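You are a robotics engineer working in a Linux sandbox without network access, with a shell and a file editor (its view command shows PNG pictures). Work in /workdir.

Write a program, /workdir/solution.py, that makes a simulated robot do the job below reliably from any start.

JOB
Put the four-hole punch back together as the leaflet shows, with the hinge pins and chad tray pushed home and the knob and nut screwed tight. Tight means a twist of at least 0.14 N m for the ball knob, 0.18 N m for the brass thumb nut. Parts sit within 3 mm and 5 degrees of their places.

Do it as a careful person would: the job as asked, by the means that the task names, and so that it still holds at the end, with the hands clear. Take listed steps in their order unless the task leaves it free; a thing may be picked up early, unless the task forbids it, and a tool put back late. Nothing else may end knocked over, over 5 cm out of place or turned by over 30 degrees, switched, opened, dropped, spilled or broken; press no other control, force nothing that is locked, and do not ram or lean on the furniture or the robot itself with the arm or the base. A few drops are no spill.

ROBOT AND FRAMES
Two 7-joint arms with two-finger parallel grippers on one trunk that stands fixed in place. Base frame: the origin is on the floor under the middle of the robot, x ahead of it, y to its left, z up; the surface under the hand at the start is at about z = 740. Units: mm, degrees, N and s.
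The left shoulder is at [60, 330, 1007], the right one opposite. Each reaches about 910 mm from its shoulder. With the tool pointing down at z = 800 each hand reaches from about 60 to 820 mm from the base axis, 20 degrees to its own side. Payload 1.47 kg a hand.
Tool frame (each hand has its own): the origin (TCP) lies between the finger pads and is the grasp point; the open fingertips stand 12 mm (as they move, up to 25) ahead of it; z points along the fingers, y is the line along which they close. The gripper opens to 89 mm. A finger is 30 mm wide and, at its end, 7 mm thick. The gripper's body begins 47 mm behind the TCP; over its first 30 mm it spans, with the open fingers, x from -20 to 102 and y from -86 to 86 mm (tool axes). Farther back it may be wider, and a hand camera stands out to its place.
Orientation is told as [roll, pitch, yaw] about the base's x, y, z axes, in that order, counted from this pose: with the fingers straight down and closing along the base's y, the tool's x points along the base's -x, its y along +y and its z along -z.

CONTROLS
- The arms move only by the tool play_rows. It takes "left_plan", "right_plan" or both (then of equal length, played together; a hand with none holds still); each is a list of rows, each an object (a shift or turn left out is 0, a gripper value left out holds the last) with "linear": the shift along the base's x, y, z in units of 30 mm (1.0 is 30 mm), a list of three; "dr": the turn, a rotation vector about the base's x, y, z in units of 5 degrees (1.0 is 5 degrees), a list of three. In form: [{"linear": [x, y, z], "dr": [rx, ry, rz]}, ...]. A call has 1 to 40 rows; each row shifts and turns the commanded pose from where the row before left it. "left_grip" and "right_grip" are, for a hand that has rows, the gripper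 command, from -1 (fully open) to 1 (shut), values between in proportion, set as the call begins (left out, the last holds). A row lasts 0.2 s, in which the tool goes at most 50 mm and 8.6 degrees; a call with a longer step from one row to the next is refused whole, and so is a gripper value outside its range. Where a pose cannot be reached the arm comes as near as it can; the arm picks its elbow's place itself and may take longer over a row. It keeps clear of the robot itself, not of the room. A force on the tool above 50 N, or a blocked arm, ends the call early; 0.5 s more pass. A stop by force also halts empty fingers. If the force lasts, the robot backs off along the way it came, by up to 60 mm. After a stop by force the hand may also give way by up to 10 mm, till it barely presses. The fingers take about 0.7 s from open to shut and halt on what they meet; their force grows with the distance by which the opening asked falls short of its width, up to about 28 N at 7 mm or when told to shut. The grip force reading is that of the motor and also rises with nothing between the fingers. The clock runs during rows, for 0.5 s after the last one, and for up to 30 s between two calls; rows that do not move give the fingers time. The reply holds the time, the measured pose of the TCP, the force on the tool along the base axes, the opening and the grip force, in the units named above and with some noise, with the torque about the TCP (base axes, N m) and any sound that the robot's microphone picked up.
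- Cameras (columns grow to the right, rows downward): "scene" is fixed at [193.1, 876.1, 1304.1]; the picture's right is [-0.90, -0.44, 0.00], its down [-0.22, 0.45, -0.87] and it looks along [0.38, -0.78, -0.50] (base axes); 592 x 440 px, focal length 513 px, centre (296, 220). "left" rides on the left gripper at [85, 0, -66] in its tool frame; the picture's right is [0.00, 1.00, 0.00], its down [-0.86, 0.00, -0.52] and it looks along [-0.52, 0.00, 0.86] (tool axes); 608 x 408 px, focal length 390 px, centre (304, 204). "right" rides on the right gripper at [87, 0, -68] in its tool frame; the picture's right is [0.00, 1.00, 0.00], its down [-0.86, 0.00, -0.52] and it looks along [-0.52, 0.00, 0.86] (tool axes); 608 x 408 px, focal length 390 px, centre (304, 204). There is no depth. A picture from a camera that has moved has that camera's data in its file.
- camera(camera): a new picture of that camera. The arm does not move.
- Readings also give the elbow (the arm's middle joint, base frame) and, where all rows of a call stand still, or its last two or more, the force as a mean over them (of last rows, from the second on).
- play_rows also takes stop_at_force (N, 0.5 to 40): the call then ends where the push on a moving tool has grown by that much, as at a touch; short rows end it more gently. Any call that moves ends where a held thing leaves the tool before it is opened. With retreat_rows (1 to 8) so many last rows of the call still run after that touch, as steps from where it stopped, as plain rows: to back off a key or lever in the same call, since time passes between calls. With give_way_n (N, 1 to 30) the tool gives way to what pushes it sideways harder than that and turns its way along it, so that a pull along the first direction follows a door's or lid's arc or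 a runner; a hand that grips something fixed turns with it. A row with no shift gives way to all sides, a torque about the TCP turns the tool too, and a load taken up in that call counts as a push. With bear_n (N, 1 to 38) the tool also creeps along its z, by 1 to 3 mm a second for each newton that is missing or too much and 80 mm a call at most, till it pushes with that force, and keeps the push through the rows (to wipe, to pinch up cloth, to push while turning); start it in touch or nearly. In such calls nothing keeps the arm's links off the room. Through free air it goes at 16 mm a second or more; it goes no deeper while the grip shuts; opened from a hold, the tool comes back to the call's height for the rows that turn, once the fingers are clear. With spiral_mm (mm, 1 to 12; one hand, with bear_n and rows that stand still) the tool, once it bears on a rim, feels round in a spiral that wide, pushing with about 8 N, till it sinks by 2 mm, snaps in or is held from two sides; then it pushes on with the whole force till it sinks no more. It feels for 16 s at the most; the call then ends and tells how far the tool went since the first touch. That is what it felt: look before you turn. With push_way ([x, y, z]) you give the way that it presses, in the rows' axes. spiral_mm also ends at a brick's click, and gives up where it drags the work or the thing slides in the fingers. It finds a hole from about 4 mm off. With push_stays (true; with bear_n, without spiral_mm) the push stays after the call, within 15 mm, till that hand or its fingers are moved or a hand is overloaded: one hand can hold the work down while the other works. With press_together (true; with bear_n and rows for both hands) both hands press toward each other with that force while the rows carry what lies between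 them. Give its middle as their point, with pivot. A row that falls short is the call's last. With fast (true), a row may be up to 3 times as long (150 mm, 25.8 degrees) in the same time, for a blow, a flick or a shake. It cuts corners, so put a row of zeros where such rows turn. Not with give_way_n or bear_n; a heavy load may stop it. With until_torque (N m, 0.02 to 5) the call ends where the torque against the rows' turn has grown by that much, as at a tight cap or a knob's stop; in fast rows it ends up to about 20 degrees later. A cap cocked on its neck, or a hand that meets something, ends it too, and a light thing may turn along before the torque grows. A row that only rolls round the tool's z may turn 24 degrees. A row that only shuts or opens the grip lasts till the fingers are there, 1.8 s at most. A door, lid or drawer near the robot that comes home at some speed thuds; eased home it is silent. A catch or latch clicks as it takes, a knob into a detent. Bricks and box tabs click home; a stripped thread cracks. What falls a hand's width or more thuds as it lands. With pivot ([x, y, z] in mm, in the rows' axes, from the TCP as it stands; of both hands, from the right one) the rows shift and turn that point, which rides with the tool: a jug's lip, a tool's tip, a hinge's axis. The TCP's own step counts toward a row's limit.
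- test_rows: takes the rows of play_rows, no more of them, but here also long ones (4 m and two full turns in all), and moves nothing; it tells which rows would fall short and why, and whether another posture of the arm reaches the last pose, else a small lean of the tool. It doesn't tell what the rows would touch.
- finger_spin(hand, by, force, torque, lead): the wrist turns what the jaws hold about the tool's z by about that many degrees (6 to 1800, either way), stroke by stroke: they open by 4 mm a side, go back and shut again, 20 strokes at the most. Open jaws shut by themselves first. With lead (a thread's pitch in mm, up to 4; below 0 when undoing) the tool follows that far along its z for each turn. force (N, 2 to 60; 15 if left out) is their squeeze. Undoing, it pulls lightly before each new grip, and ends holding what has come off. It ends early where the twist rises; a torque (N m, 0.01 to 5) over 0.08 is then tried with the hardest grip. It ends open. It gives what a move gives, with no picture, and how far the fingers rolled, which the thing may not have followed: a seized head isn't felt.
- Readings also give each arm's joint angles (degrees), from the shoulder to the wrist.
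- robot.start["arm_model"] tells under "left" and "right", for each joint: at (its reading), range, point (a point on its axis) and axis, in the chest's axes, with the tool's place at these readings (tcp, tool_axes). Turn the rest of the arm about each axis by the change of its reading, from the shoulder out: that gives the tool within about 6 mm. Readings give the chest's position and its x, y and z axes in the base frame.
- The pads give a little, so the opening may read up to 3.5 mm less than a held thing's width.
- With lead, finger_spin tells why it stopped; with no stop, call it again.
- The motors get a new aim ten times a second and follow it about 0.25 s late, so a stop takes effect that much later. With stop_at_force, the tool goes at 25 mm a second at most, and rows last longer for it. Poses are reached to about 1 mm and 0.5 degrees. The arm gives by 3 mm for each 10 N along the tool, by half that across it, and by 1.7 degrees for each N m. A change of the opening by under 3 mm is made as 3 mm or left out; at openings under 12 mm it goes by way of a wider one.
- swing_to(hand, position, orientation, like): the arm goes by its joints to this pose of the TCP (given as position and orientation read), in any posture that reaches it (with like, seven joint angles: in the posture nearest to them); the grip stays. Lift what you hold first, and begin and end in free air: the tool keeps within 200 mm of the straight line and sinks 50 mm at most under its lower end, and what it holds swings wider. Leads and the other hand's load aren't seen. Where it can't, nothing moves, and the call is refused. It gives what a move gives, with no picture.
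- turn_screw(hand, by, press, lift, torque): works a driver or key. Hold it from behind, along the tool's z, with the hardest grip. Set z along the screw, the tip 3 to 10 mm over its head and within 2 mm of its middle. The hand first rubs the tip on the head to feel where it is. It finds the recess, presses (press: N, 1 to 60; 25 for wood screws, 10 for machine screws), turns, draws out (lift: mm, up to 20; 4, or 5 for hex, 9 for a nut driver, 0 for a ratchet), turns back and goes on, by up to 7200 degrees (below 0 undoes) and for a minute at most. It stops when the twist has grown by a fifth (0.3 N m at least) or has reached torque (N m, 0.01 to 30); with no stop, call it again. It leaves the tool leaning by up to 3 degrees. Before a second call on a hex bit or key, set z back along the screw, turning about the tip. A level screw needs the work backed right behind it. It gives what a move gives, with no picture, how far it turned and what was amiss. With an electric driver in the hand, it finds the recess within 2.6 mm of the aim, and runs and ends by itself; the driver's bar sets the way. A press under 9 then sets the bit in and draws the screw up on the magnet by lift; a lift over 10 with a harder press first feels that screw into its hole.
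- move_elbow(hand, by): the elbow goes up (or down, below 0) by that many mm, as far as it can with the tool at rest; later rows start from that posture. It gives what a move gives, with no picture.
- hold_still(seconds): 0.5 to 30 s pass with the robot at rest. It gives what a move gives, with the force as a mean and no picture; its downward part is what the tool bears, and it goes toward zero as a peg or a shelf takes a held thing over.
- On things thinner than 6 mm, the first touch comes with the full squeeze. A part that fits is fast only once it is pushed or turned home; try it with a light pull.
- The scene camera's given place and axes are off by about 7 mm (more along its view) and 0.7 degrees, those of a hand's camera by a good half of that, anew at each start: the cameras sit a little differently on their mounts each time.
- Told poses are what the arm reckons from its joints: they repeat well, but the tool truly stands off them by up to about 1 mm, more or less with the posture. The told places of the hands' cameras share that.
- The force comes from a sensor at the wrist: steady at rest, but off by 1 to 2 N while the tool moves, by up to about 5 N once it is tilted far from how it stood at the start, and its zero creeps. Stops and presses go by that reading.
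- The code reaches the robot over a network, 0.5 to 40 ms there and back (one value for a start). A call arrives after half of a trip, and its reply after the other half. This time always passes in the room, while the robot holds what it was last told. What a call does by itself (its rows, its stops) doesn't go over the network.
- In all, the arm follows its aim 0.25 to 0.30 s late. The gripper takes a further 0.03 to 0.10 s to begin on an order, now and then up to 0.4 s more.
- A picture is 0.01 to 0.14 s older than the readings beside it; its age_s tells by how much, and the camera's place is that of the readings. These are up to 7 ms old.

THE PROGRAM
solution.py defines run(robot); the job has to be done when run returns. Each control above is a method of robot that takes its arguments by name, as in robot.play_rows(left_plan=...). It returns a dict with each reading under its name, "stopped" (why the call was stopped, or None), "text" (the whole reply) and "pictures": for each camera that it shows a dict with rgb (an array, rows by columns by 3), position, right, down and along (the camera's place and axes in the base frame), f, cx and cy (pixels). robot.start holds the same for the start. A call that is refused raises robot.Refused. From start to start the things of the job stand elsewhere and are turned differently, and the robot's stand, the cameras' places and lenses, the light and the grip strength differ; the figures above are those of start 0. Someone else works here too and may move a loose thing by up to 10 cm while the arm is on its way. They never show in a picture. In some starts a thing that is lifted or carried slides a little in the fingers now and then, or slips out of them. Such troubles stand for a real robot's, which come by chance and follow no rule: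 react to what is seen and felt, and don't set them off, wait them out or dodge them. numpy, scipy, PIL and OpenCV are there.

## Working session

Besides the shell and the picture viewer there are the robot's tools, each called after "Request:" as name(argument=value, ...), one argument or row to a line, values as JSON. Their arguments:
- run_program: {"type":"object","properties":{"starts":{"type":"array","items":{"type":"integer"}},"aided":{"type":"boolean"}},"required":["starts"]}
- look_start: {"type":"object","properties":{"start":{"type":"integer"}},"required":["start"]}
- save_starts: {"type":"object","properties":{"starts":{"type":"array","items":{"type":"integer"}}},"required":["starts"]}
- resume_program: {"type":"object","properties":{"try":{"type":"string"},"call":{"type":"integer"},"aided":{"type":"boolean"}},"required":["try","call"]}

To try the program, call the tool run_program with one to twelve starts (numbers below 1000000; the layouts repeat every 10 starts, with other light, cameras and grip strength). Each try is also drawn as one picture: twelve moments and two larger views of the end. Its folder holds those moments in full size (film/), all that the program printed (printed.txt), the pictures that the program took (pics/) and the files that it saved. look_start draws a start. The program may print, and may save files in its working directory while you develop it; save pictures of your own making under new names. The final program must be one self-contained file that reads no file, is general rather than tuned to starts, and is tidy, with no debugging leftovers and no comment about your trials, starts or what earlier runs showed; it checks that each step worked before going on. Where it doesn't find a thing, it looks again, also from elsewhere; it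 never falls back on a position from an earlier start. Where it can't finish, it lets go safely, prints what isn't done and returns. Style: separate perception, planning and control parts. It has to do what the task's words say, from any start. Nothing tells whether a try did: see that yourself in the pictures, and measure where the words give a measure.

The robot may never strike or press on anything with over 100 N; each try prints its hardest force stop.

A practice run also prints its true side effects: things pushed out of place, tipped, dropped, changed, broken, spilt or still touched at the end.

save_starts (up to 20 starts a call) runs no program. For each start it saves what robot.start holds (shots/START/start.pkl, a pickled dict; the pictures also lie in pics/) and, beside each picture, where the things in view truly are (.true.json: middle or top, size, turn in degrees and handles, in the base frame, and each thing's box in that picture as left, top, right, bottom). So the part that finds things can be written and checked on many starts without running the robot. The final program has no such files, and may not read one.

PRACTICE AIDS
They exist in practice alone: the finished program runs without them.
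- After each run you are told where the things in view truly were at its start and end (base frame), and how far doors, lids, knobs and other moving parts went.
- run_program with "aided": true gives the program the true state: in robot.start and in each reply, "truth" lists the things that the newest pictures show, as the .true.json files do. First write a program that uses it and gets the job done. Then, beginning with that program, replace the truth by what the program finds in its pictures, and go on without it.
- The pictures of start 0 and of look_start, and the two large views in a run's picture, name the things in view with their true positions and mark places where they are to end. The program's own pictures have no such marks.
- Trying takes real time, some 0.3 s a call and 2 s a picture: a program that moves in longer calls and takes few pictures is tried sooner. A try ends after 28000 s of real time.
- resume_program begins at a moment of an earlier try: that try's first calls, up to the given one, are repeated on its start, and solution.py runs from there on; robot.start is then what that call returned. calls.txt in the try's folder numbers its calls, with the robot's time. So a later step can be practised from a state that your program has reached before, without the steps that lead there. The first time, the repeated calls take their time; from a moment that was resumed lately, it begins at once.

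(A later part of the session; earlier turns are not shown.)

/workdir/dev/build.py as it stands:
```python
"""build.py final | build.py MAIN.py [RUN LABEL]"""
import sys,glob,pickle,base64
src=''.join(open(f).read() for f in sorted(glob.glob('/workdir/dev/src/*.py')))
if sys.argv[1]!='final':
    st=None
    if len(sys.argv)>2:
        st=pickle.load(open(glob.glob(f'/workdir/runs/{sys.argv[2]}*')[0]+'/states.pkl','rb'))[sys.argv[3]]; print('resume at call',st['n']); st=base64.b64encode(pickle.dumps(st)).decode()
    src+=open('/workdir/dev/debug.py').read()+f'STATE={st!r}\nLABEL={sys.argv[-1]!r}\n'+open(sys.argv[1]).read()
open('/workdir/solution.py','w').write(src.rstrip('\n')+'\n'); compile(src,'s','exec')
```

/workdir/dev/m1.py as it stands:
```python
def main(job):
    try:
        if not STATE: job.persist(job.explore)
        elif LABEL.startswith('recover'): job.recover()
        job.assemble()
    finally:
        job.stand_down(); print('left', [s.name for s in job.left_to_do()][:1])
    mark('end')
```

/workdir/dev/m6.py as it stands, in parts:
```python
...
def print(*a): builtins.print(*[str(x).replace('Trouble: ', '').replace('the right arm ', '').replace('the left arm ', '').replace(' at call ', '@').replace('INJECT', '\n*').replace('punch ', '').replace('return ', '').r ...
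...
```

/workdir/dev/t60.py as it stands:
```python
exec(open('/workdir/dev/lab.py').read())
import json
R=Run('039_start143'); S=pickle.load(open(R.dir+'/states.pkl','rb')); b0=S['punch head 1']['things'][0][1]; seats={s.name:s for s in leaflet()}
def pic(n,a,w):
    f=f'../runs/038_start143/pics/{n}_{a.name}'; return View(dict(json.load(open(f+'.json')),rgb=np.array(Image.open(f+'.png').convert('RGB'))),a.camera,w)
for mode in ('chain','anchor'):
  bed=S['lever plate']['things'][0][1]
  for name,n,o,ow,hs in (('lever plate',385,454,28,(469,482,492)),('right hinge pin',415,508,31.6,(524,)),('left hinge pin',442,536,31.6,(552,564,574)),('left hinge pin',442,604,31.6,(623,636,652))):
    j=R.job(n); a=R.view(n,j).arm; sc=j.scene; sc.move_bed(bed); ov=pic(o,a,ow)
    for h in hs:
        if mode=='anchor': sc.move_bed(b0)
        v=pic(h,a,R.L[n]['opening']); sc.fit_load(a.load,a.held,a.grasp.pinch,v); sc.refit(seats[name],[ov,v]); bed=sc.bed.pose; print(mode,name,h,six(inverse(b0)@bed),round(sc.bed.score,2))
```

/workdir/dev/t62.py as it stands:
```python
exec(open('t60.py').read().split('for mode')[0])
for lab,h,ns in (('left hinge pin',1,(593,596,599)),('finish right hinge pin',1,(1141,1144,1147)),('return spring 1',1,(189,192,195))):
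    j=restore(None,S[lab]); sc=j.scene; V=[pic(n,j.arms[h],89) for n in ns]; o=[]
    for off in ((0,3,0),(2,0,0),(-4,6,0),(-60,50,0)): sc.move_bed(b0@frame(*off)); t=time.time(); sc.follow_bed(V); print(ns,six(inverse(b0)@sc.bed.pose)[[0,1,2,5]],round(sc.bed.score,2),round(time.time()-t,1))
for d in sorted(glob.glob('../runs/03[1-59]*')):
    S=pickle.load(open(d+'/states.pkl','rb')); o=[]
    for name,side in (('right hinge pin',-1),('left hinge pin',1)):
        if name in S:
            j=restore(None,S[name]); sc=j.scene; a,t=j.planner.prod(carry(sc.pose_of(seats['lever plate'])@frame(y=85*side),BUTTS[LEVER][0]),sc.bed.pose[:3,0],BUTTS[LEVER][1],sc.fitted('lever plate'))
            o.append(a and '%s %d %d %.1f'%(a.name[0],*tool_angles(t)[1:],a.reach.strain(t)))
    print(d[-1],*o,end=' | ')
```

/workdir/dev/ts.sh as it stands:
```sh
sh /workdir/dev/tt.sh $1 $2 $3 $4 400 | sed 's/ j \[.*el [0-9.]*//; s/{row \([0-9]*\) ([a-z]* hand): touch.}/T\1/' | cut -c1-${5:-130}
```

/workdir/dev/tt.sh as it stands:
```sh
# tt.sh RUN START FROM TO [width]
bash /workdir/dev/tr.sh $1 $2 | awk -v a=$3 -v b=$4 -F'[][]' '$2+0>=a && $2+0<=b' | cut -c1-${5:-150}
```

```bash
cd /workdir/dev; for r in ../runs/040*; do sed -n '/===== lever/,$p' $r/trace.txt | grep -E "=====|short |'stop_at_force': (6|3)" | sed 's/.*stop_at_force.*/./; s/\[[0-9]*\] //; s/===== \(.\{4\}\).*/ |\1/; s/short [a-z ]*/ /' | tr -d '\n' | tr -s ' '; echo; done; sed -i 's/sc.move_bed(b0@frame(\*off)); t=/sc.anchor=b0@frame(*off); t=/' t62.py; python t62.py | head -12; sh ts.sh 040 159 122 160 150 | cut -c1-250
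```

```text
 |leve.. -0.3 |righ.. -0.2 |left. |ball.. |fini |pape. |thum. |fini |chad... |fini 0.1 |fini -0.9 |fini -1.1===== end
 |leve.. -0.6 |righ.. -0.4 |left. |ball... |fini |pape. |thum. |fini |chad... |fini 0.3 |fini -0.7 |fini -1.2===== end
 |leve.. -0.3 |righ.. -0.5 |left. |ball... |fini |pape. |thumTEST nd would fall short: row 22, 29 (row 22: joint 3, 7 at its end (1 is at the shoulder); 27.0 mm and 3.0 degrees; another posture of the arm reaches the last pose)... |fini |chadTEST 18, 19, 20, 21, 22, 23, 24, 25, 26 (row 18: joint 1 at its end (1 is at the shoulder); 28.0 mm and 7.0 degrees; another posture of the arm reaches the last pose)... |fini 0.6 |fini -1.1 |fini -0.9===== end
 |leve |reco |leve.. 0.2 |righ.. 0.0 |left. |ball... |fini |pape |reco |pape.. |thum... |fini |chad... |fini 0.9 |fini -0.8 |fini -0.2===== end
 |leve.. -0.3 |righ.. -0.5 |left.. |ball. |fini |pape... |thum |reco |thum. |fini |chad... |fini 0.5 |fini -1.3 |fini -1.8===== end
 |leve.. -0.3 |righ... -0.2 |left. |ball.. |fini |pape. |thum. |fini |chad... |fini -0.2 |fini -0.4 |fini -0.8===== end
(593, 596, 599) [0. 3. 0. 0.] 0.62 0.1
(593, 596, 599) [ 0.01 -0.47  0.    0.02] 0.7 1.7
(593, 596, 599) [ 0.01 -0.47  0.    0.02] 0.7 1.6
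(593, 596, 599) [ 0.01 -0.47  0.    0.02] 0.7 1.4
(1141, 1144, 1147) [-0.  3.  0. -0.] 0.52 0.1
(1141, 1144, 1147) [-1.54 -4.07  0.   -0.11] 0.48 1.5
(1141, 1144, 1147) [-1.54 -4.07  0.   -0.11] 0.48 1.5
(1141, 1144, 1147) [-1.54 -4.07  0.   -0.11] 0.48 1.3
(189, 192, 195) [ 0.  3.  0. -0.] 0.63 0.1
(189, 192, 195) [-0.05 -0.45  0.   -0.01] 0.74 1.4
(189, 192, 195) [-0.05 -0.45  0.   -0.01] 0.74 1.6
(189, 192, 195) [-0.05 -0.45  0.   -0.01] 0.74 1.6
[122] 182.3 r 10 [644.4,-60.3,814.7] [0.1,0.1,-5.1] F [-0.3,0.0,0.0] w 39.5 0.0 
[123] pick punch head [ 528.95 -440.32 744.8 ] right 2.0 [ 0. 0. -140.41] [ 0. 0. -5.02] [10. 0. 31.88]
[124] 183.0 r 1 {g: 0.11} [644.5,-60.3,815.0] [0.1,0.1,-5.1] F [-0.4,0.1,-0.1] w 39.5 0.1 
[126] 190.2 r 31 [490.2,-471.6,817.3] [0.3,0.1,-140.3] F [-0.3,0.3,-0.3] w 39.5 0.1 
[127] confirms punch head [ 0.12 -0.35 0. 0. 0. 0.28] 0.71 True
[129] 191.9 r 5 [533.1,-435.3,793.3] [0.3,0.1,-140.3] F [-0.1,0.1,0.2] w 39.5 0.0 
[130] 193.7 r 6 {5} [532.6,-435.9,763.0] [-0.2,0.2,-140.3] F [-0.1,-0.1,0.2] w 39.5 0.0 
[131] 194.8 r 1 {g: 1.0} [532.6,-435.9,763.0] [-0.2,0.2,-140.3] F [-0.1,0.0,0.3] w 0.0 22.2 
[132] 196.0 r 1 {g: 0.11} [532.6,-435.9,763.0] [-0.2,0.2,-140.3] F [-0.2,0.1,0.0] w 39.9 0.0 
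[132] TROUBLE
[132] ===== recover 132
[133] 197.5 r 5 [533.0,-435.4,793.2] [-0.2,0.2,-140.3] F [-0.3,0.4,-0.4] w 39.9 0.1 
[135] 201.9 r 18 [522.1,-436.0,972.5] [0.0,19.9,-30.0] F [-0.4,0.1,0.1] w 39.9 0.1 
[136] 203.0 r 1 {g: -1.0} [522.1,-436.0,972.2] [0.0,20.0,-30.0] F [-0.2,0.0,-0.1] w 88.9 0.0 
[139] 205.4 r 8 [483.7,-362.0,955.4] [0.2,-0.1,-59.7] F [-0.1,-0.1,-0.2] w 88.9 0.2 
[142] 208.1 r 10 [563.7,-379.7,962.5] [0.2,5.0,-120.1] F [-0.4,0.0,-0.1] w 88.9 0.0 
[143] update 2s bed(590,-95)0/0.63 stan(776,-101)0/0.71 tray(367,-326)0/0.60 plat(439,176)0/0.70 rack(650,226)0/0.81 pin(469,-18)0/0.54 pin(363,-1)0/0
[143] ===== punch head 3
[144] 211.1 r 1 {g: 0.11} [563.5,-379.7,962.5] [0.2,5.0,-120.0] F [-0.5,0.0,-0.1] w 39.9 0.1 
[146] 215.2 r 17 [644.3,-59.7,814.1] [0.0,0.0,-4.9] F [-0.3,0.2,-0.1] w 39.9 0.0 
[147] pick punch head [ 578.05 -469.21 744.8 ] right 2.1 [ 0. 0. -158.32] [ 0. 0. -5.02] [10. 0. 31.88]
[148] 216.0 r 1 {g: 0.11} [644.3,-59.9,813.9] [0.0,0.0,-5.0] F [-0.4,0.0,0.0] w 39.9 0.0 
[150] 224.2 r 36 [533.0,-488.1,817.9] [0.1,0.1,-158.1] F [-0.3,0.1,0.0] w 39.9 0.1 
[151] confirms punch head [ 0.05 0.41 0. 0. 0. -0.23] 0.71 True
[153] 225.9 r 5 [584.7,-467.2,793.9] [0.0,0.0,-158.5] F [0.0,-0.2,0.1] w 39.9 0.1 
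[154] 227.9 r 7 {5} [584.5,-467.2,762.8] [0.0,0.0,-158.5] F [0.0,0.1,0.0] w 39.9 0.1 
[155] 228.8 r 1 {g: 1.0} [584.5,-467.1,762.7] [0.0,0.0,-158.6] F [0.1,0.0,0.0] w 23.9 28.0 
[156] 230.0 r 3 [584.5,-466.6,788.4] [0.0,0.0,-158.5] F [0.0,-0.1,-1.6] w 23.9 27.9 
[158] 233.0 r 40 [448.9,-381.1,815.7] [0.2,0.1,-144.8] F [-0.2,-0.4,-0.4] w 0.0 22.8 {row 12 (right hand): the held thing left the tool; the commanded
[158] TROUBLE
[158] ===== recover 158
[160] 237.2 r 17 [441.3,-376.9,973.4] [-0.1,20.2,-30.0] F [-0.2,0.1,-0.1] w 0.0 22.8 
```

```bash
cd /workdir/dev; python build.py final; cd /workdir; wc -l solution.py; awk 'length>100' solution.py | head; python -c "import ast,sys; ast.parse(open('solution.py').read())"
```

```text
2678 solution.py
```

```bash
cd /workdir; cat > /tmp/unused.py <<'E'
import ast,re,collections
src=open('/workdir/solution.py').read()
t=ast.parse(src)
names=collections.Counter(re.findall(r'[A-Za-z_][A-Za-z_0-9]*',src))
for n in ast.walk(t):
    if isinstance(n,(ast.FunctionDef,ast.ClassDef)) and names[n.name]<2: print('unused def',n.name,n.lineno)
    if isinstance(n,(ast.Import,ast.ImportFrom)):
        for a in n.names:
            nm=(a.asname or a.name).split('.')[0]
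            if names[nm]<2: print('unused import',nm)
for n in t.body:
    if isinstance(n,ast.Assign):
        for tg in n.targets:
            for x in ast.walk(tg):
                if isinstance(x,ast.Name) and names[x.id]<2: print('unused const',x.id,n.lineno)
for f in ast.walk(t):
    if isinstance(f,ast.FunctionDef):
        st=collections.Counter(); ld=collections.Counter()
        for x in ast.walk(f):
            if isinstance(x,ast.Name):
                (st if isinstance(x.ctx,ast.Store) else ld)[x.id]+=1
        for k in st:
            if not ld[k] and k!='_': print('unused local',f.name,k,f.lineno)
        for a in f.args.args:
            if a.arg not in('self','cls') and not ld[a.arg]: print('unused arg',f.name,a.arg,f.lineno)
E
python /tmp/unused.py; grep -n "open(\|imwrite\|pickle\|truth\|DEBUG\|debug\|np.save" solution.py; grep -n "print(" solution.py; tail -60 solution.py
```

```text
unused def run 2668
unused local explain mask 881
unused local belongs_to_other mask 1354
1249:                       if self.in_the_open(thing.spot[None, :3, 3], 6)), key=first)
1293:                if density > least and self.in_the_open(point[None], 6)]
1398:    def in_the_open(self, points, margin):
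1714:            if self.scene.in_the_open(point[None], 70):
2435:                print(f"Trouble: {trouble}.")
2674:        print(f"Giving up: {reason}.")
2678:        print(f"Not done: {left}." if left else "The punch is assembled.")
        arm.move(tool(-DOORSTEP, 0))
        arm.way_out = arm.aim
        for depth, skew, reach, offsets in ((3, 3, 10, UP_AND_DOWN), (16, 3, 9, SIDE_TO_SIDE),
                                            (seat.depth - TRAY_LEFT_OUT, 0, 8, SIDE_TO_SIDE)):
            if not self.insert(arm, tool(depth, skew), way, reach, offsets, 3, overshoot=0):
                raise Trouble(f"the {seat.name} does not go in")
            mouth = shifted(mouth, np.cross(way, np.cross(
                arm.aim[:3, 3] - tool(depth, skew)[:3, 3], way)))
        self.scene.put_in(self.let_go(arm), seat, TRAY_LEFT_OUT)
        arm.way_out = shifted(arm.aim, -30 * way)
        self.withdraw(arm)

    def push(self, seat, way, force, aside=0):
        """Pushes a fitted part with shut fingers.

        Gives the arm, or None if neither can get there, and how far from home the part stopped.
        """
        way, (butt, tilts) = self.scene.bed.pose[:3, :3] @ way, BUTTS[seat.kind]
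        point = carry(self.scene.pose_of(seat) @ frame(y=aside), butt)
        arm, tool = self.planner.prod(point, way, tilts, self.scene.fitted(seat.name))
        if arm is None:
            return None, 0.0
        self.focus = point
        arm.open_to(20)
        self.approach(arm, shifted(tool, -RUN_UP * way))
        arm.open_to(0)
        arm.feel(shifted(tool, 25 * way), force, 2)
        short = (tool[:3, 3] - arm.pose[:3, 3]) @ way
        self.withdraw(arm)
        if abs(short) > 2.5:
            arm.setbacks.append(tool)
        return arm, short

    def square_lever(self, side):
        """Sets that end of the lever back against its stop, where its bore meets the post's."""
        seat = next(seat for seat in leaflet() if seat.kind is LEVER)
        self.push(seat, (1, 0, 0), 6, 85 * side)

    def push_home(self, seat):
        """Pushes the tray or a hinge pin home by its end."""
        arm, short = self.push(seat, seat.way, FIRM)
        if arm is None:
            raise Trouble(f"no hand can push the {seat.name}")
        way = self.scene.bed.pose[:3, :3] @ seat.way
        self.scene.fitted(seat.name).pose = shifted(self.scene.pose_of(seat), -max(short, 0) * way)
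        if short < -6 or (short > 2.5 and not self.looks_fitted(arm, seat)):
            raise Trouble(f"the {seat.name} does not go home")


def run(robot):
    job = Job(robot)
    try:
        job.persist(job.explore)
        job.assemble()
    except Lost as reason:
        print(f"Giving up: {reason}.")
    finally:
        job.stand_down()
        left = ", ".join(seat.name for seat in job.left_to_do())
        print(f"Not done: {left}." if left else "The punch is assembled.")
```

```bash
cd /workdir; sed -n 878,900p solution.py; sed -n 1352,1375p solution.py
```

```text
        self.corner, self.extent = centre[:2] - half_size, 2 * np.ones(2) * half_size
        self.unexplained = [view.clear.astype(np.float32) for view in views]

    def explain(self, thing):
        for view, mask in zip(self.views, self.unexplained):
            mask *= 1 - cv2.dilate(view.cover(thing.shape.solids, thing.pose), disc(3))

    def covers(self, thing):
        """Whether the thing lies within the chart, and two views show it well."""
        inside = np.abs((thing.centre[:2] - self.corner) / self.extent - 0.5).max() < 0.42
        shares = [thing.shown(view) for view in self.views]
        return inside and sum(share > (0.5 if thing.kind.large else 0.9) for share in shares) > 1

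    def layer(self, colour, level, cell, quorum=1):
        """For each cell, the share of the views that show the colour, and whether any sees it."""
        size = (self.extent / cell).astype(int)
        total = np.zeros((size[1], size[0], 2), np.float32)
        for view, mask in zip(self.views, self.unexplained):
            pixels = np.float32(view.middle + [[0, 0], [90, 0], [90, 90], [0, 90]])
            cells = (view.on_level(pixels, self.table + level)[:, :2] - self.corner) / cell
            total += cv2.warpPerspective(cv2.merge([view.colour(colour) * mask, mask]),
                                         cv2.getPerspectiveTransform(pixels, np.float32(cells)),
                                         tuple(size))
        return False

    def belongs_to_other(self, thing, views):
        """Whether its colour goes on over the table beyond it, though no known thing is near."""
        chart, around = self.chart_of(thing, views), np.float32(thing.centre + circle(90))[:, :2]
        patch = cv2.intersectConvexConvex(self.table_outline, around.copy())[1]
        top = Solid([(x, y, z) for x, y in patch[:, 0] for z in (-1, 0)])
        for view, mask in zip(views, chart.unexplained):
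            mask *= cv2.erode(view.cover([top], frame(z=self.table)), disc(8))
        return self.standoff(thing) >= 5 and chart.agreement(thing)[1] > 0.16

    def outline_table(self, chart, cell=4.0):
        shown, seen = chart.layer("any", 0, cell)
        bare = cv2.morphologyEx(np.uint8(seen & (shown < 0.8)), cv2.MORPH_OPEN, disc(4))
        self.table_outline = np.float32(cv2.convexHull(cv2.findNonZero(bare)) * cell + chart.corner)

    def fence_off(self, chart, cell=4.0):
        """Takes note of the wall behind the table, and of bulky things on it that aren't known."""
        for thing in self.things:
            chart.explain(thing)
        taken = np.uint8(chart.layer("any", 0, cell)[0] > 0.8)
        hull = np.int32((self.table_outline - chart.corner) / cell + 0.5)
        taken &= cv2.fillConvexPoly(np.zeros_like(taken), hull, 1)
        bulky = cv2.morphologyEx(taken, cv2.MORPH_OPEN, disc(5))
```

Request:
run_program(
  starts=[160,161,162,163,164],
)

```text
start 160: the program ran to its end; ended at 1278 s after 731 calls; force stops 0; side effects: none; picture: runs/041_start160/film.png
truly, at the start (base frame, mm): punch bed middle [619.0, 12.0, 796.0], turned -91.0 degrees; punch head middle [495.0, -112.0, 757.0], turned -136.0 degrees; return spring middle [655.0, 514.0, 755.0], turned 33.0 degrees; punch pin middle [854.0, 255.0, 768.0], turned -107.0 degrees; punch head middle [538.0, -408.0, 757.0], turned 96.0 degrees; return spring middle [612.0, 383.0, 755.0], turned 24.0 degrees; punch pin middle [760.0, 410.0, 768.0], turned 25.0 degrees; punch head middle [572.0, -241.0, 757.0], turned -97.0 degrees; return spring middle [427.0, 99.0, 755.0], turned -95.0 degrees; punch pin middle [611.0, 327.0, 768.0], turned 36.0 degrees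; punch head middle [684.0, -309.0, 757.0], turned 123.0 degrees; return spring middle [714.0, 364.0, 755.0], turned 38.0 degrees; punch pin middle [705.0, 485.0, 768.0], turned 6.0 degrees; punch lever plate middle [456.0, 292.0, 755.0], turned -91.0 degrees; hinge pin middle [419.0, 51.0, 752.0], turned -37.0 degrees; hinge pin middle [359.0, -25.0, 752.0], turned -8.0 degrees
truly, at the end (base frame, mm): punch bed middle [619.0, 12.0, 796.0], turned -91.0 degrees; punch head middle [632.0, 132.0, 783.0], turned -91.0 degrees; punch head middle [629.0, -28.0, 783.0], turned -90.0 degrees; return spring middle [614.0, 52.0, 801.0], turned -8.0 degrees; punch head middle [630.0, 52.0, 783.0], turned -91.0 degrees; return spring middle [615.0, 133.0, 801.0], turned 174.0 degrees; punch head middle [628.0, -108.0, 783.0], turned -92.0 degrees; punch lever plate middle [597.0, 13.0, 833.0], turned -91.0 degrees; hinge pin middle [658.0, 161.0, 837.0], turned 9.0 degrees; paper stop middle [592.0, 173.0, 777.0], turned -92.0 degrees; chad tray middle [583.0, 13.0, 760.0], turned -91.0 degrees; ball knob middle [546.0, 14.0, 846.0], turned -128.0 degrees; brass thumb nut middle [591.0, 173.0, 791.0], turned -106.0 degrees
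Trouble: the fingers missed the punch head.
The punch is assembled.

start 161: the program ran to its end; ended at 1227 s after 720 calls; force stops 0; side effects: none; picture: runs/041_start161/film.png
truly, at the start (base frame, mm): punch bed middle [542.0, -76.0, 798.0], turned -91.0 degrees; punch head middle [431.0, -129.0, 758.0], turned -34.0 degrees; return spring middle [680.0, 228.0, 756.0], turned -112.0 degrees; punch pin middle [462.0, 428.0, 769.0], turned -75.0 degrees; punch head middle [353.0, -167.0, 758.0], turned 165.0 degrees; return spring middle [514.0, 313.0, 756.0], turned -92.0 degrees; punch pin middle [445.0, 1.0, 769.0], turned -131.0 degrees; punch head middle [473.0, -478.0, 758.0], turned 144.0 degrees; return spring middle [743.0, 349.0, 756.0], turned -5.0 degrees; punch pin middle [372.0, 43.0, 769.0], turned 168.0 degrees; punch head middle [564.0, -353.0, 758.0], turned -83.0 degrees; return spring middle [685.0, 294.0, 756.0], turned -140.0 degrees; punch pin middle [527.0, 167.0, 769.0], turned -122.0 degrees; punch lever plate middle [362.0, 228.0, 757.0], turned -89.0 degrees; hinge pin middle [333.0, -29.0, 753.0], turned -19.0 degrees; hinge pin middle [296.0, -99.0, 753.0], turned 12.0 degrees
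truly, at the end (base frame, mm): punch bed middle [542.0, -76.0, 798.0], turned -91.0 degrees; punch head middle [553.0, -36.0, 784.0], turned -91.0 degrees; punch pin middle [538.0, 44.0, 800.0], turned -122.0 degrees; punch head middle [555.0, 44.0, 784.0], turned -91.0 degrees; return spring middle [538.0, 44.0, 803.0], turned -109.0 degrees; punch pin middle [533.0, -195.0, 800.0], turned -162.0 degrees; punch head middle [550.0, -196.0, 784.0], turned -92.0 degrees; return spring middle [534.0, -195.0, 803.0], turned -21.0 degrees; punch head middle [551.0, -116.0, 784.0], turned -90.0 degrees; punch lever plate middle [519.0, -75.0, 835.0], turned -91.0 degrees; hinge pin middle [581.0, 73.0, 838.0], turned 9.0 degrees; hinge pin middle [575.0, -226.0, 838.0], turned 10.0 degrees; paper stop middle [514.0, 85.0, 778.0], turned -91.0 degrees; chad tray middle [506.0, -74.0, 761.0], turned -91.0 degrees; ball knob middle [469.0, -74.0, 848.0], turned -15.0 degrees; brass thumb nut middle [514.0, 86.0, 793.0], turned 66.0 degrees
The punch is assembled.

start 162: the program ran to its end; ended at 1480 s after 866 calls; force stops 0; side effects: none; picture: runs/041_start162/film.png
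truly, at the start (base frame, mm): punch bed middle [529.0, 160.0, 791.0], turned -83.0 degrees; punch head middle [586.0, -202.0, 751.0], turned 126.0 degrees; return spring middle [622.0, 672.0, 749.0], turned 100.0 degrees; punch pin middle [428.0, 574.0, 762.0], turned 115.0 degrees; punch head middle [654.0, -163.0, 751.0], turned -7.0 degrees; return spring middle [597.0, 624.0, 749.0], turned -116.0 degrees; punch pin middle [444.0, 659.0, 762.0], turned -29.0 degrees; punch head middle [575.0, -84.0, 751.0], turned -163.0 degrees; return spring middle [439.0, 536.0, 749.0], turned 177.0 degrees; punch pin middle [655.0, 426.0, 762.0], turned -9.0 degrees; punch head middle [512.0, -245.0, 751.0], turned 124.0 degrees; return spring middle [459.0, 479.0, 749.0], turned 64.0 degrees; punch pin middle [308.0, 624.0, 762.0], turned -174.0 degrees; punch lever plate middle [316.0, 404.0, 750.0], turned -74.0 degrees; hinge pin middle [334.0, 130.0, 746.0], turned 8.0 degrees; hinge pin middle [426.0, 109.0, 746.0], turned -28.0 degrees
truly, at the end (base frame, mm): punch bed middle [529.0, 160.0, 791.0], turned -83.0 degrees; punch head middle [544.0, 121.0, 777.0], turned -83.0 degrees; punch pin middle [518.0, 198.0, 793.0], turned 77.0 degrees; punch head middle [554.0, 42.0, 777.0], turned -82.0 degrees; punch head middle [525.0, 280.0, 777.0], turned -82.0 degrees; return spring middle [518.0, 198.0, 796.0], turned 110.0 degrees; punch head middle [535.0, 201.0, 777.0], turned -82.0 degrees; return spring middle [509.0, 277.0, 796.0], turned 43.0 degrees; punch pin middle [509.0, 277.0, 793.0], turned -136.0 degrees; punch lever plate middle [506.0, 157.0, 828.0], turned -83.0 degrees; hinge pin middle [547.0, 313.0, 831.0], turned 8.0 degrees; paper stop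 middle [480.0, 316.0, 771.0], turned -83.0 degrees; chad tray middle [493.0, 156.0, 754.0], turned -83.0 degrees; ball knob middle [457.0, 151.0, 840.0], turned -87.0 degrees; brass thumb nut middle [479.0, 316.0, 786.0], turned -143.0 degrees; pin block middle [516.0, 483.0, 751.0], turned -84.0 degrees
Trouble: the left arm stopped in row 6 (left hand): the held thing left the tool; the commanded pose is now the measured one.
Trouble: the left arm stopped in row 4 (left hand): the held thing left the tool; the commanded pose is now the measured one.
Trouble: the fingers missed the lever plate.
Trouble: the left arm stopped in row 8 (left hand): the held thing left the tool; the commanded pose is now the measured one.
The punch is assembled.

start 163: the program ran to its end; ended at 1422 s after 811 calls; force stops 0; side effects: none; picture: runs/041_start163/film.png
truly, at the start (base frame, mm): punch bed middle [555.0, 28.0, 801.0], turned -91.0 degrees; punch head middle [454.0, -278.0, 761.0], turned 134.0 degrees; return spring middle [521.0, 514.0, 759.0], turned -148.0 degrees; punch pin middle [681.0, 476.0, 772.0], turned -63.0 degrees; punch head middle [658.0, -274.0, 761.0], turned -32.0 degrees; return spring middle [494.0, 345.0, 759.0], turned -86.0 degrees; punch pin middle [464.0, 309.0, 772.0], turned 49.0 degrees; punch head middle [367.0, -1.0, 761.0], turned 162.0 degrees; return spring middle [704.0, 352.0, 759.0], turned 89.0 degrees; punch pin middle [728.0, 432.0, 772.0], turned 12.0 degrees; punch head middle [555.0, -381.0, 761.0], turned -58.0 degrees; return spring middle [552.0, 373.0, 759.0], turned -26.0 degrees; punch pin middle [497.0, 403.0, 772.0], turned 119.0 degrees; punch lever plate middle [343.0, 324.0,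 760.0], turned -81.0 degrees; hinge pin middle [392.0, 79.0, 756.0], turned 7.0 degrees; hinge pin middle [338.0, 132.0, 756.0], turned 8.0 degrees
truly, at the end (base frame, mm): punch bed middle [555.0, 28.0, 801.0], turned -91.0 degrees; punch head middle [566.0, 68.0, 787.0], turned -90.0 degrees; punch head middle [564.0, -12.0, 787.0], turned -90.0 degrees; punch pin middle [550.0, 149.0, 803.0], turned 33.0 degrees; punch head middle [567.0, 148.0, 787.0], turned -91.0 degrees; punch head middle [563.0, -92.0, 787.0], turned -90.0 degrees; punch lever plate middle [532.0, 29.0, 838.0], turned -91.0 degrees; hinge pin middle [593.0, 177.0, 841.0], turned -179.0 degrees; paper stop middle [526.0, 189.0, 781.0], turned 89.0 degrees; chad tray middle [518.0, 30.0, 764.0], turned -91.0 degrees; ball knob middle [482.0, 29.0, 850.0], turned -82.0 degrees; brass thumb nut middle [526.0, 189.0, 796.0], turned -92.0 degrees; grey printer plug middle [443.0, 664.0, 754.0], turned 178.0 degrees; grey printer plug middle [487.0, 663.0, 754.0], turned 178.0 degrees; pin block middle [599.0, 355.0, 761.0], turned -92.0 degrees; desk speaker middle [617.0, 661.0, 812.0], turned -92.0 degrees
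Trouble: the left arm stopped in row 10 (left hand): the held thing left the tool; the commanded pose is now the measured one.
Trouble: the chad tray does not go in.
The punch is assembled.

start 164: the program ran to its end; ended at 1454 s after 817 calls; force stops 0; side effects: none; picture: runs/041_start164/film.png
truly, at the start (base frame, mm): punch bed middle [615.0, 48.0, 784.0], turned -91.0 degrees; punch head middle [738.0, -260.0, 745.0], turned 42.0 degrees; return spring middle [686.0, 339.0, 743.0], turned -3.0 degrees; punch pin middle [723.0, 350.0, 756.0], turned 26.0 degrees; punch head middle [566.0, -358.0, 745.0], turned -127.0 degrees; return spring middle [645.0, 456.0, 743.0], turned -88.0 degrees; punch pin middle [818.0, 264.0, 756.0], turned 136.0 degrees; punch head middle [688.0, -342.0, 745.0], turned -152.0 degrees; return spring middle [528.0, 68.0, 743.0], turned -27.0 degrees; punch pin middle [615.0, 485.0, 756.0], turned -171.0 degrees; punch head middle [514.0, -142.0, 745.0], turned -31.0 degrees; return spring middle [694.0, 423.0, 743.0], turned 43.0 degrees; punch pin middle [532.0, -35.0, 756.0], turned 92.0 degrees; punch lever plate middle [440.0, 311.0, 743.0], turned -89.0 degrees; hinge pin middle [449.0, -23.0, 739.0], turned -22.0 degrees; hinge pin middle [386.0, 78.0, 739.0], turned -30.0 degrees
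truly, at the end (base frame, mm): punch bed middle [615.0, 48.0, 784.0], turned -91.0 degrees; punch head middle [625.0, 8.0, 771.0], turned -90.0 degrees; punch head middle [626.0, 88.0, 771.0], turned -91.0 degrees; return spring middle [609.0, 88.0, 789.0], turned -149.0 degrees; punch head middle [624.0, -72.0, 771.0], turned -91.0 degrees; return spring middle [610.0, 169.0, 789.0], turned -12.0 degrees; punch head middle [627.0, 168.0, 771.0], turned -91.0 degrees; punch lever plate middle [593.0, 48.0, 821.0], turned -91.0 degrees; hinge pin middle [653.0, 197.0, 825.0], turned -179.0 degrees; paper stop middle [586.0, 209.0, 765.0], turned -91.0 degrees; chad tray middle [579.0, 49.0, 748.0], turned -91.0 degrees; ball knob middle [542.0, 49.0, 834.0], turned -169.0 degrees; brass thumb nut middle [586.0, 209.0, 779.0], turned 80.0 degrees; desk speaker middle [649.0, 640.0, 795.0], turned -90.0 degrees
Trouble: the right arm stopped in row 3 (right hand): the held thing left the tool; the commanded pose is now the measured one.
Trouble: the punch head does not lie as it did.
Trouble: the bed is not where it was.
The punch is assembled.
```

View /workdir/runs/041_start164/film.png

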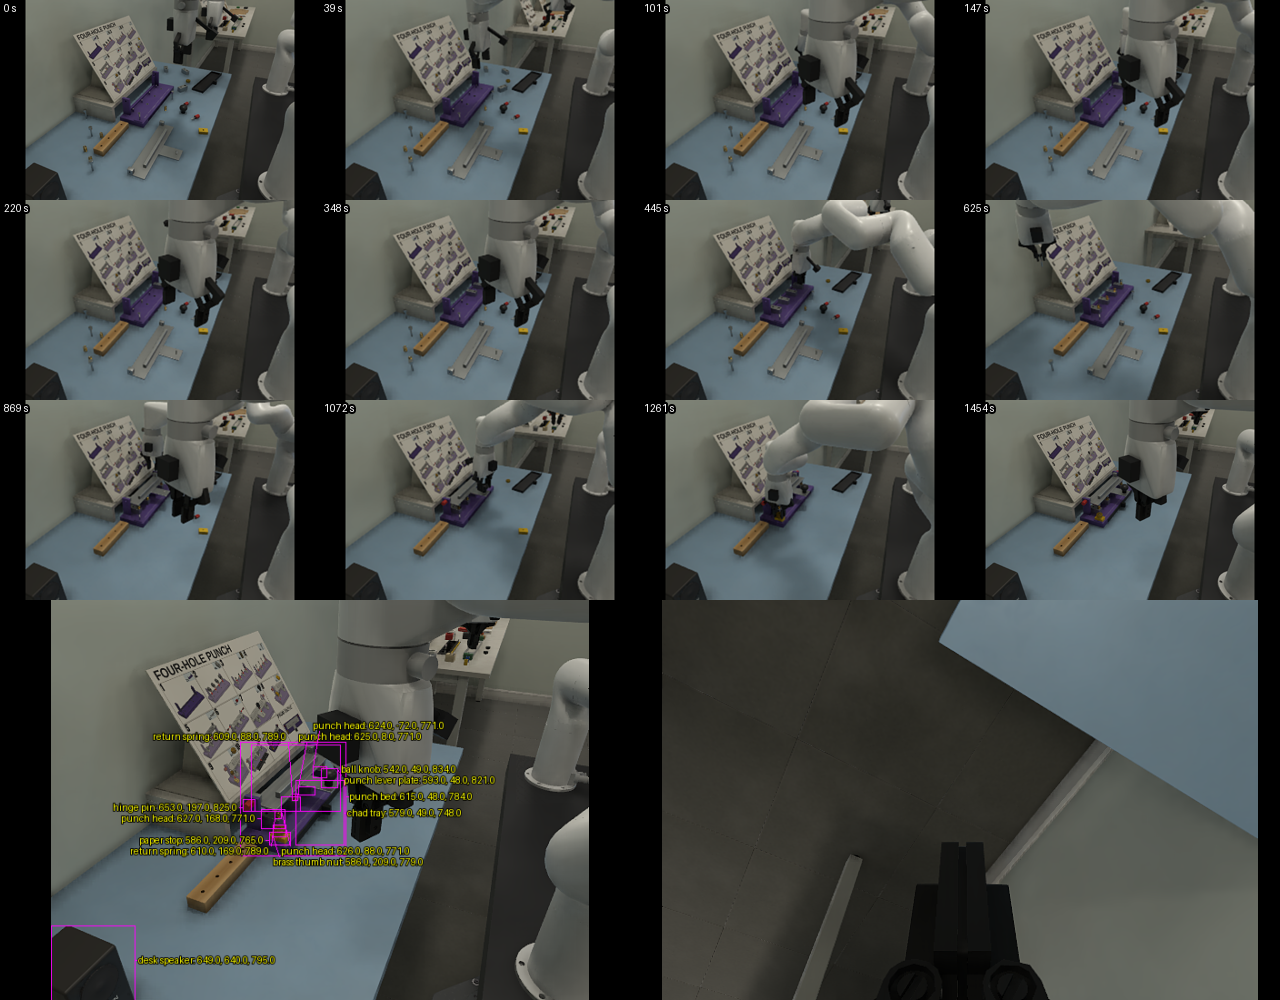

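```bash
cd /workdir; ls runs/041_start164 runs/041_start164/film; cat runs/041_start164/printed.txt; cat dev/mont.py | head -30
```

```text
runs/041_start164:
calls.txt
film
film.png
pics
printed.txt
solution.py

runs/041_start164/film:
00_0s.png
01_39s.png
02_101s.png
03_147s.png
04_220s.png
05_348s.png
06_445s.png
07_625s.png
08_869s.png
09_1072s.png
10_1261s.png
11_1454s.png
Trouble: the right arm stopped in row 3 (right hand): the held thing left the tool; the commanded pose is now the measured one.
Trouble: the punch head does not lie as it did.
Trouble: the bed is not where it was.
The punch is assembled.
import sys,glob,numpy as np
from PIL import Image, ImageDraw
def mont(files,out,cols=3,rot=False,scale=1.0,crop=None,gamma=1.0):
    ims=[]
    for f in files:
        im=Image.open(f).convert('RGB')
        if crop: im=im.crop(crop)
        if gamma!=1: im=Image.fromarray((255*(np.array(im)/255.)**gamma).astype(np.uint8))
        if rot: im=im.rotate(180)
        if scale!=1: im=im.resize((int(im.width*scale),int(im.height*scale)),Image.LANCZOS)
        ImageDraw.Draw(im).text((3,3),f.split('/')[-1],fill=(255,255,0)); ims.append(im)
    w=max(i.width for i in ims);h=max(i.height for i in ims)
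    cols=min(cols,len(ims))
    M=Image.new('RGB',(w*cols,h*((len(ims)+cols-1)//cols)))
    for k,i in enumerate(ims): M.paste(i,(k%cols*w,k//cols*h))
    M.save(out)
if __name__=='__main__':
    import argparse
    a=argparse.ArgumentParser(); a.add_argument('files',nargs='+'); a.add_argument('-c',type=int,default=3); a.add_argument('-r',action='store_true'); a.add_argument('-s',type=float,default=1); a.add_argument('-g',type=float,default=1); a.add_argument('--crop'); a.add_argument('-o',default='/workdir/pics/m.png')
    a=a.parse_args(); mont(a.files,a.o,a.c,a.r,a.s,eval(a.crop) if a.crop else None,a.g)
```

```bash
cd /workdir; grep -n "not where it was" -B32 -A12 solution.py | sed -n 1,120p; grep -n "def follow_bed" -A40 solution.py
```

```text
2482-        if not self.scene.fitted(seat.name):
2483-            if seat.kind is HINGE_PIN:
2484-                self.square_lever(np.sign(seat.place[1, 3]))
2485-            (self.start_tray if seat.kind is TRAY else self.install)(seat)
2486-        if seat.thread:
2487-            self.tighten(seat)
2488-        if seat.kind is TRAY:
2489-            self.push_home(seat)
2490-        self.done.append(seat.name)
2491-
2492-    def install(self, seat):
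2493-        """Brings a part to its seat and puts it in; a knob or nut, as far as its thread."""
2494-        goal = self.planner.goal_of(seat)
2495-        thing, plan = self.line_up(seat.kind, goal)
2496-        arm, way, hover = plan.arm, -unit(goal.back), shifted(plan.put, goal.back)
2497-        twin = inverse(goal.pose) @ plan.put @ plan.grasp.held
2498-        proud = seat.thread
2499-        ahead = 2 * self.scene.bed.pose[:3, 0] * (seat.kind is LEVER)
2500-        arm.open_to(plan.opening)
2501-        self.go(arm, self.planner.overlook(arm, hover, goal.pose[:3, 3] + goal.back / 2))
2502-        overview = arm.look()
2503-        self.pick(thing, plan).lift()
2504-        self.go(arm, shifted(hover, -12 * way))
2505-        self.study_load(arm)
2506-        for offsets in ROUND_ABOUT:
2507-            tool = goal.pose @ twin @ inverse(arm.held)
2508-            if arm.load.score < 0.15 or not self.planner.admits(arm, tool):
2509-                raise Trouble(f"the {seat.name} has slid too far in the fingers")
2510-            self.approach(arm, shifted(tool, goal.back))
2511-            self.scene.refit(seat, [overview, self.study_load(arm)])
2512-            self.focus = goal.pose[:3, 3]
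2513-            if self.scene.bed.evidence < -0.05:
2514:                raise Trouble("the bed is not where it was")
2515-            pose = shifted(self.scene.pose_of(seat) @ twin, -proud * way - ahead)
2516-            if self.insert(arm, pose @ inverse(arm.held), way, seat.depth - proud, offsets,
2517-                           3.5 if proud else 6):
2518-                break
2519-            self.withdraw(arm)
2520-        else:
2521-            arm.setbacks.append(plan.put)
2522-            raise Trouble(f"the {seat.name} does not go in")
2523-        if seat.kind is HINGE_PIN:
2524-            arm.feel(shifted(arm.aim, 25 * way), FIRM, 1.4)
2525-        self.scene.put_in(self.let_go(arm), seat)
2526-        if seat.kind is LEVER:
1045:    def follow_bed(self, views):
1046-        """Finds the bed anew, if the views show it better somewhere else."""
1047-        self.move_bed(self.anchor)
1048-        before = self.score_bed(views)
1049-        doubted = before < 0.45 and max(map(self.bed.shown, views)) > 0.5
1050-        rough = spot_bed(views, self.table) if doubted else None
1051-        if rough is not None:
1052-            rough[2, 3] = self.table
1053-            poses = [rough @ frame(yaw=yaw) for yaw in np.arange(-7, 7.1, 0.5)]
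1054-            pose = search(BED.shape, poses, views, grid(32, 1.5), ())[1]
1055-            self.move_bed(fit(BED.shape, pose, views, (5, 5, 0, 0, 0, 8)))
1056-            if self.score_bed(views) > max(before + 0.15, 0.45):
1057-                self.anchor = self.bed.pose
1058-            self.move_bed(self.anchor)
1059-
1060-    def fitted(self, seat_name):
1061-        """The part in that seat, or None."""
1062-        return next((thing for thing in self.things if thing.seat == seat_name), None)
1063-
1064-    def pose_of(self, seat):
1065-        return (self.fitted(seat.base) if seat.base else self.bed).pose @ seat.place
1066-
1067-    def put_in(self, thing, seat, left_out=0):
1068-        thing.pose = shifted(self.pose_of(seat), -left_out * self.bed.pose[:3, :3] @ seat.way)
1069-        thing.seat, thing.rest = seat.name, None
1070-        self.things.append(thing)
1071-
1072-    def settle(self, thing, views, radius=4):
1073-        """Fits a thing that rests on the table to the views that show it best, and scores it."""
1074-        views = [view for view in views if thing.shown(view) > (0.12 if thing.kind.large else 0.6)]
1075-        views.sort(key=lambda view: -thing.shown(view) * view.scale(thing.centre))
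1076-        views, others = views[:8 if thing.kind.large else 4], self.near(thing)
1077-        spread = (5, 5, 0, 0, 0, 0 if thing.rest.round else 8)
1078-        if views and thing.kind.large:
1079-            pose = fit(thing.shape, thing.pose, views, spread, others, reaches=COARSE_TO_FINE)
1080-            slides = np.vstack([np.outer(np.arange(-90, 90), pose[:3, k]) for k in (0, 1)])
1081-            pose = search(thing.shape, [pose], views, slides, others)[1]
1082-            thing.pose = fit(thing.shape, pose, views, spread, others)
1083-        elif views:
1084-            poses = [thing.spot @ frame(yaw=turn) @ thing.rest.pose
1085-                     for turn in ((0,) if thing.rest.round else range(-12, 13, 4))]
```

```bash
cd /workdir; head -5 runs/041_start164/calls.txt; awk '{print}' runs/041_start164/calls.txt | cut -c1-110 | sed -n 30,175p | grep -n "camera\|stopped" | head -100; ls runs/041_start164/pics | wc -l
```

```text
1 0.0 s test_rows
2 3.0 s play_rows
3 3.0 s test_rows
4 4.8 s play_rows
5 4.8 s camera
2:31 30.4 s camera
5:34 33.1 s camera
10:39 39.4 s camera
13:42 41.6 s camera
16:45 44.1 s camera
19:48 46.8 s camera
22:51 49.5 s camera
25:54 52.1 s camera
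28:57 54.8 s camera
31:60 57.4 s camera
37:66 94.3 s camera
41:70 101.3 s camera
50:79 116.9 s camera
53:82 121.2 s camera
58:87 129.1 s camera
62:91 135.9 s camera
67:96 148.7 s camera
77:106 170.5 s camera
80:109 172.6 s camera
83:112 176.3 s camera
88:117 189.4 s camera
92:121 196.1 s camera
96:125 200.1 s camera
99:128 202.4 s camera
102:131 205.6 s camera
105:134 225.5 s camera
109:138 238.8 s camera
112:141 246.7 s camera
117:146 283.5 s camera
122:151 296.1 s camera
131:160 315.4 s camera
134:163 316.9 s camera
143:172 330.2 s camera
276
```

```bash
cd /workdir; ls runs/041_start164/pics | head -8; n=$(head -66 runs/041_start164/calls.txt | grep -c camera); echo $n; ls runs/041_start164/pics/*.png | sed -n "$((n+3)),$((n+26))p" > /tmp/l.txt; python dev/mont.py -c 6 -s 0.36 -r -g 0.7 $(cat /tmp/l.txt)
```

```text
000_left.json
000_left.png
000_right.json
000_right.png
000_scene.json
000_scene.png
005_left.json
005_left.png
19
```

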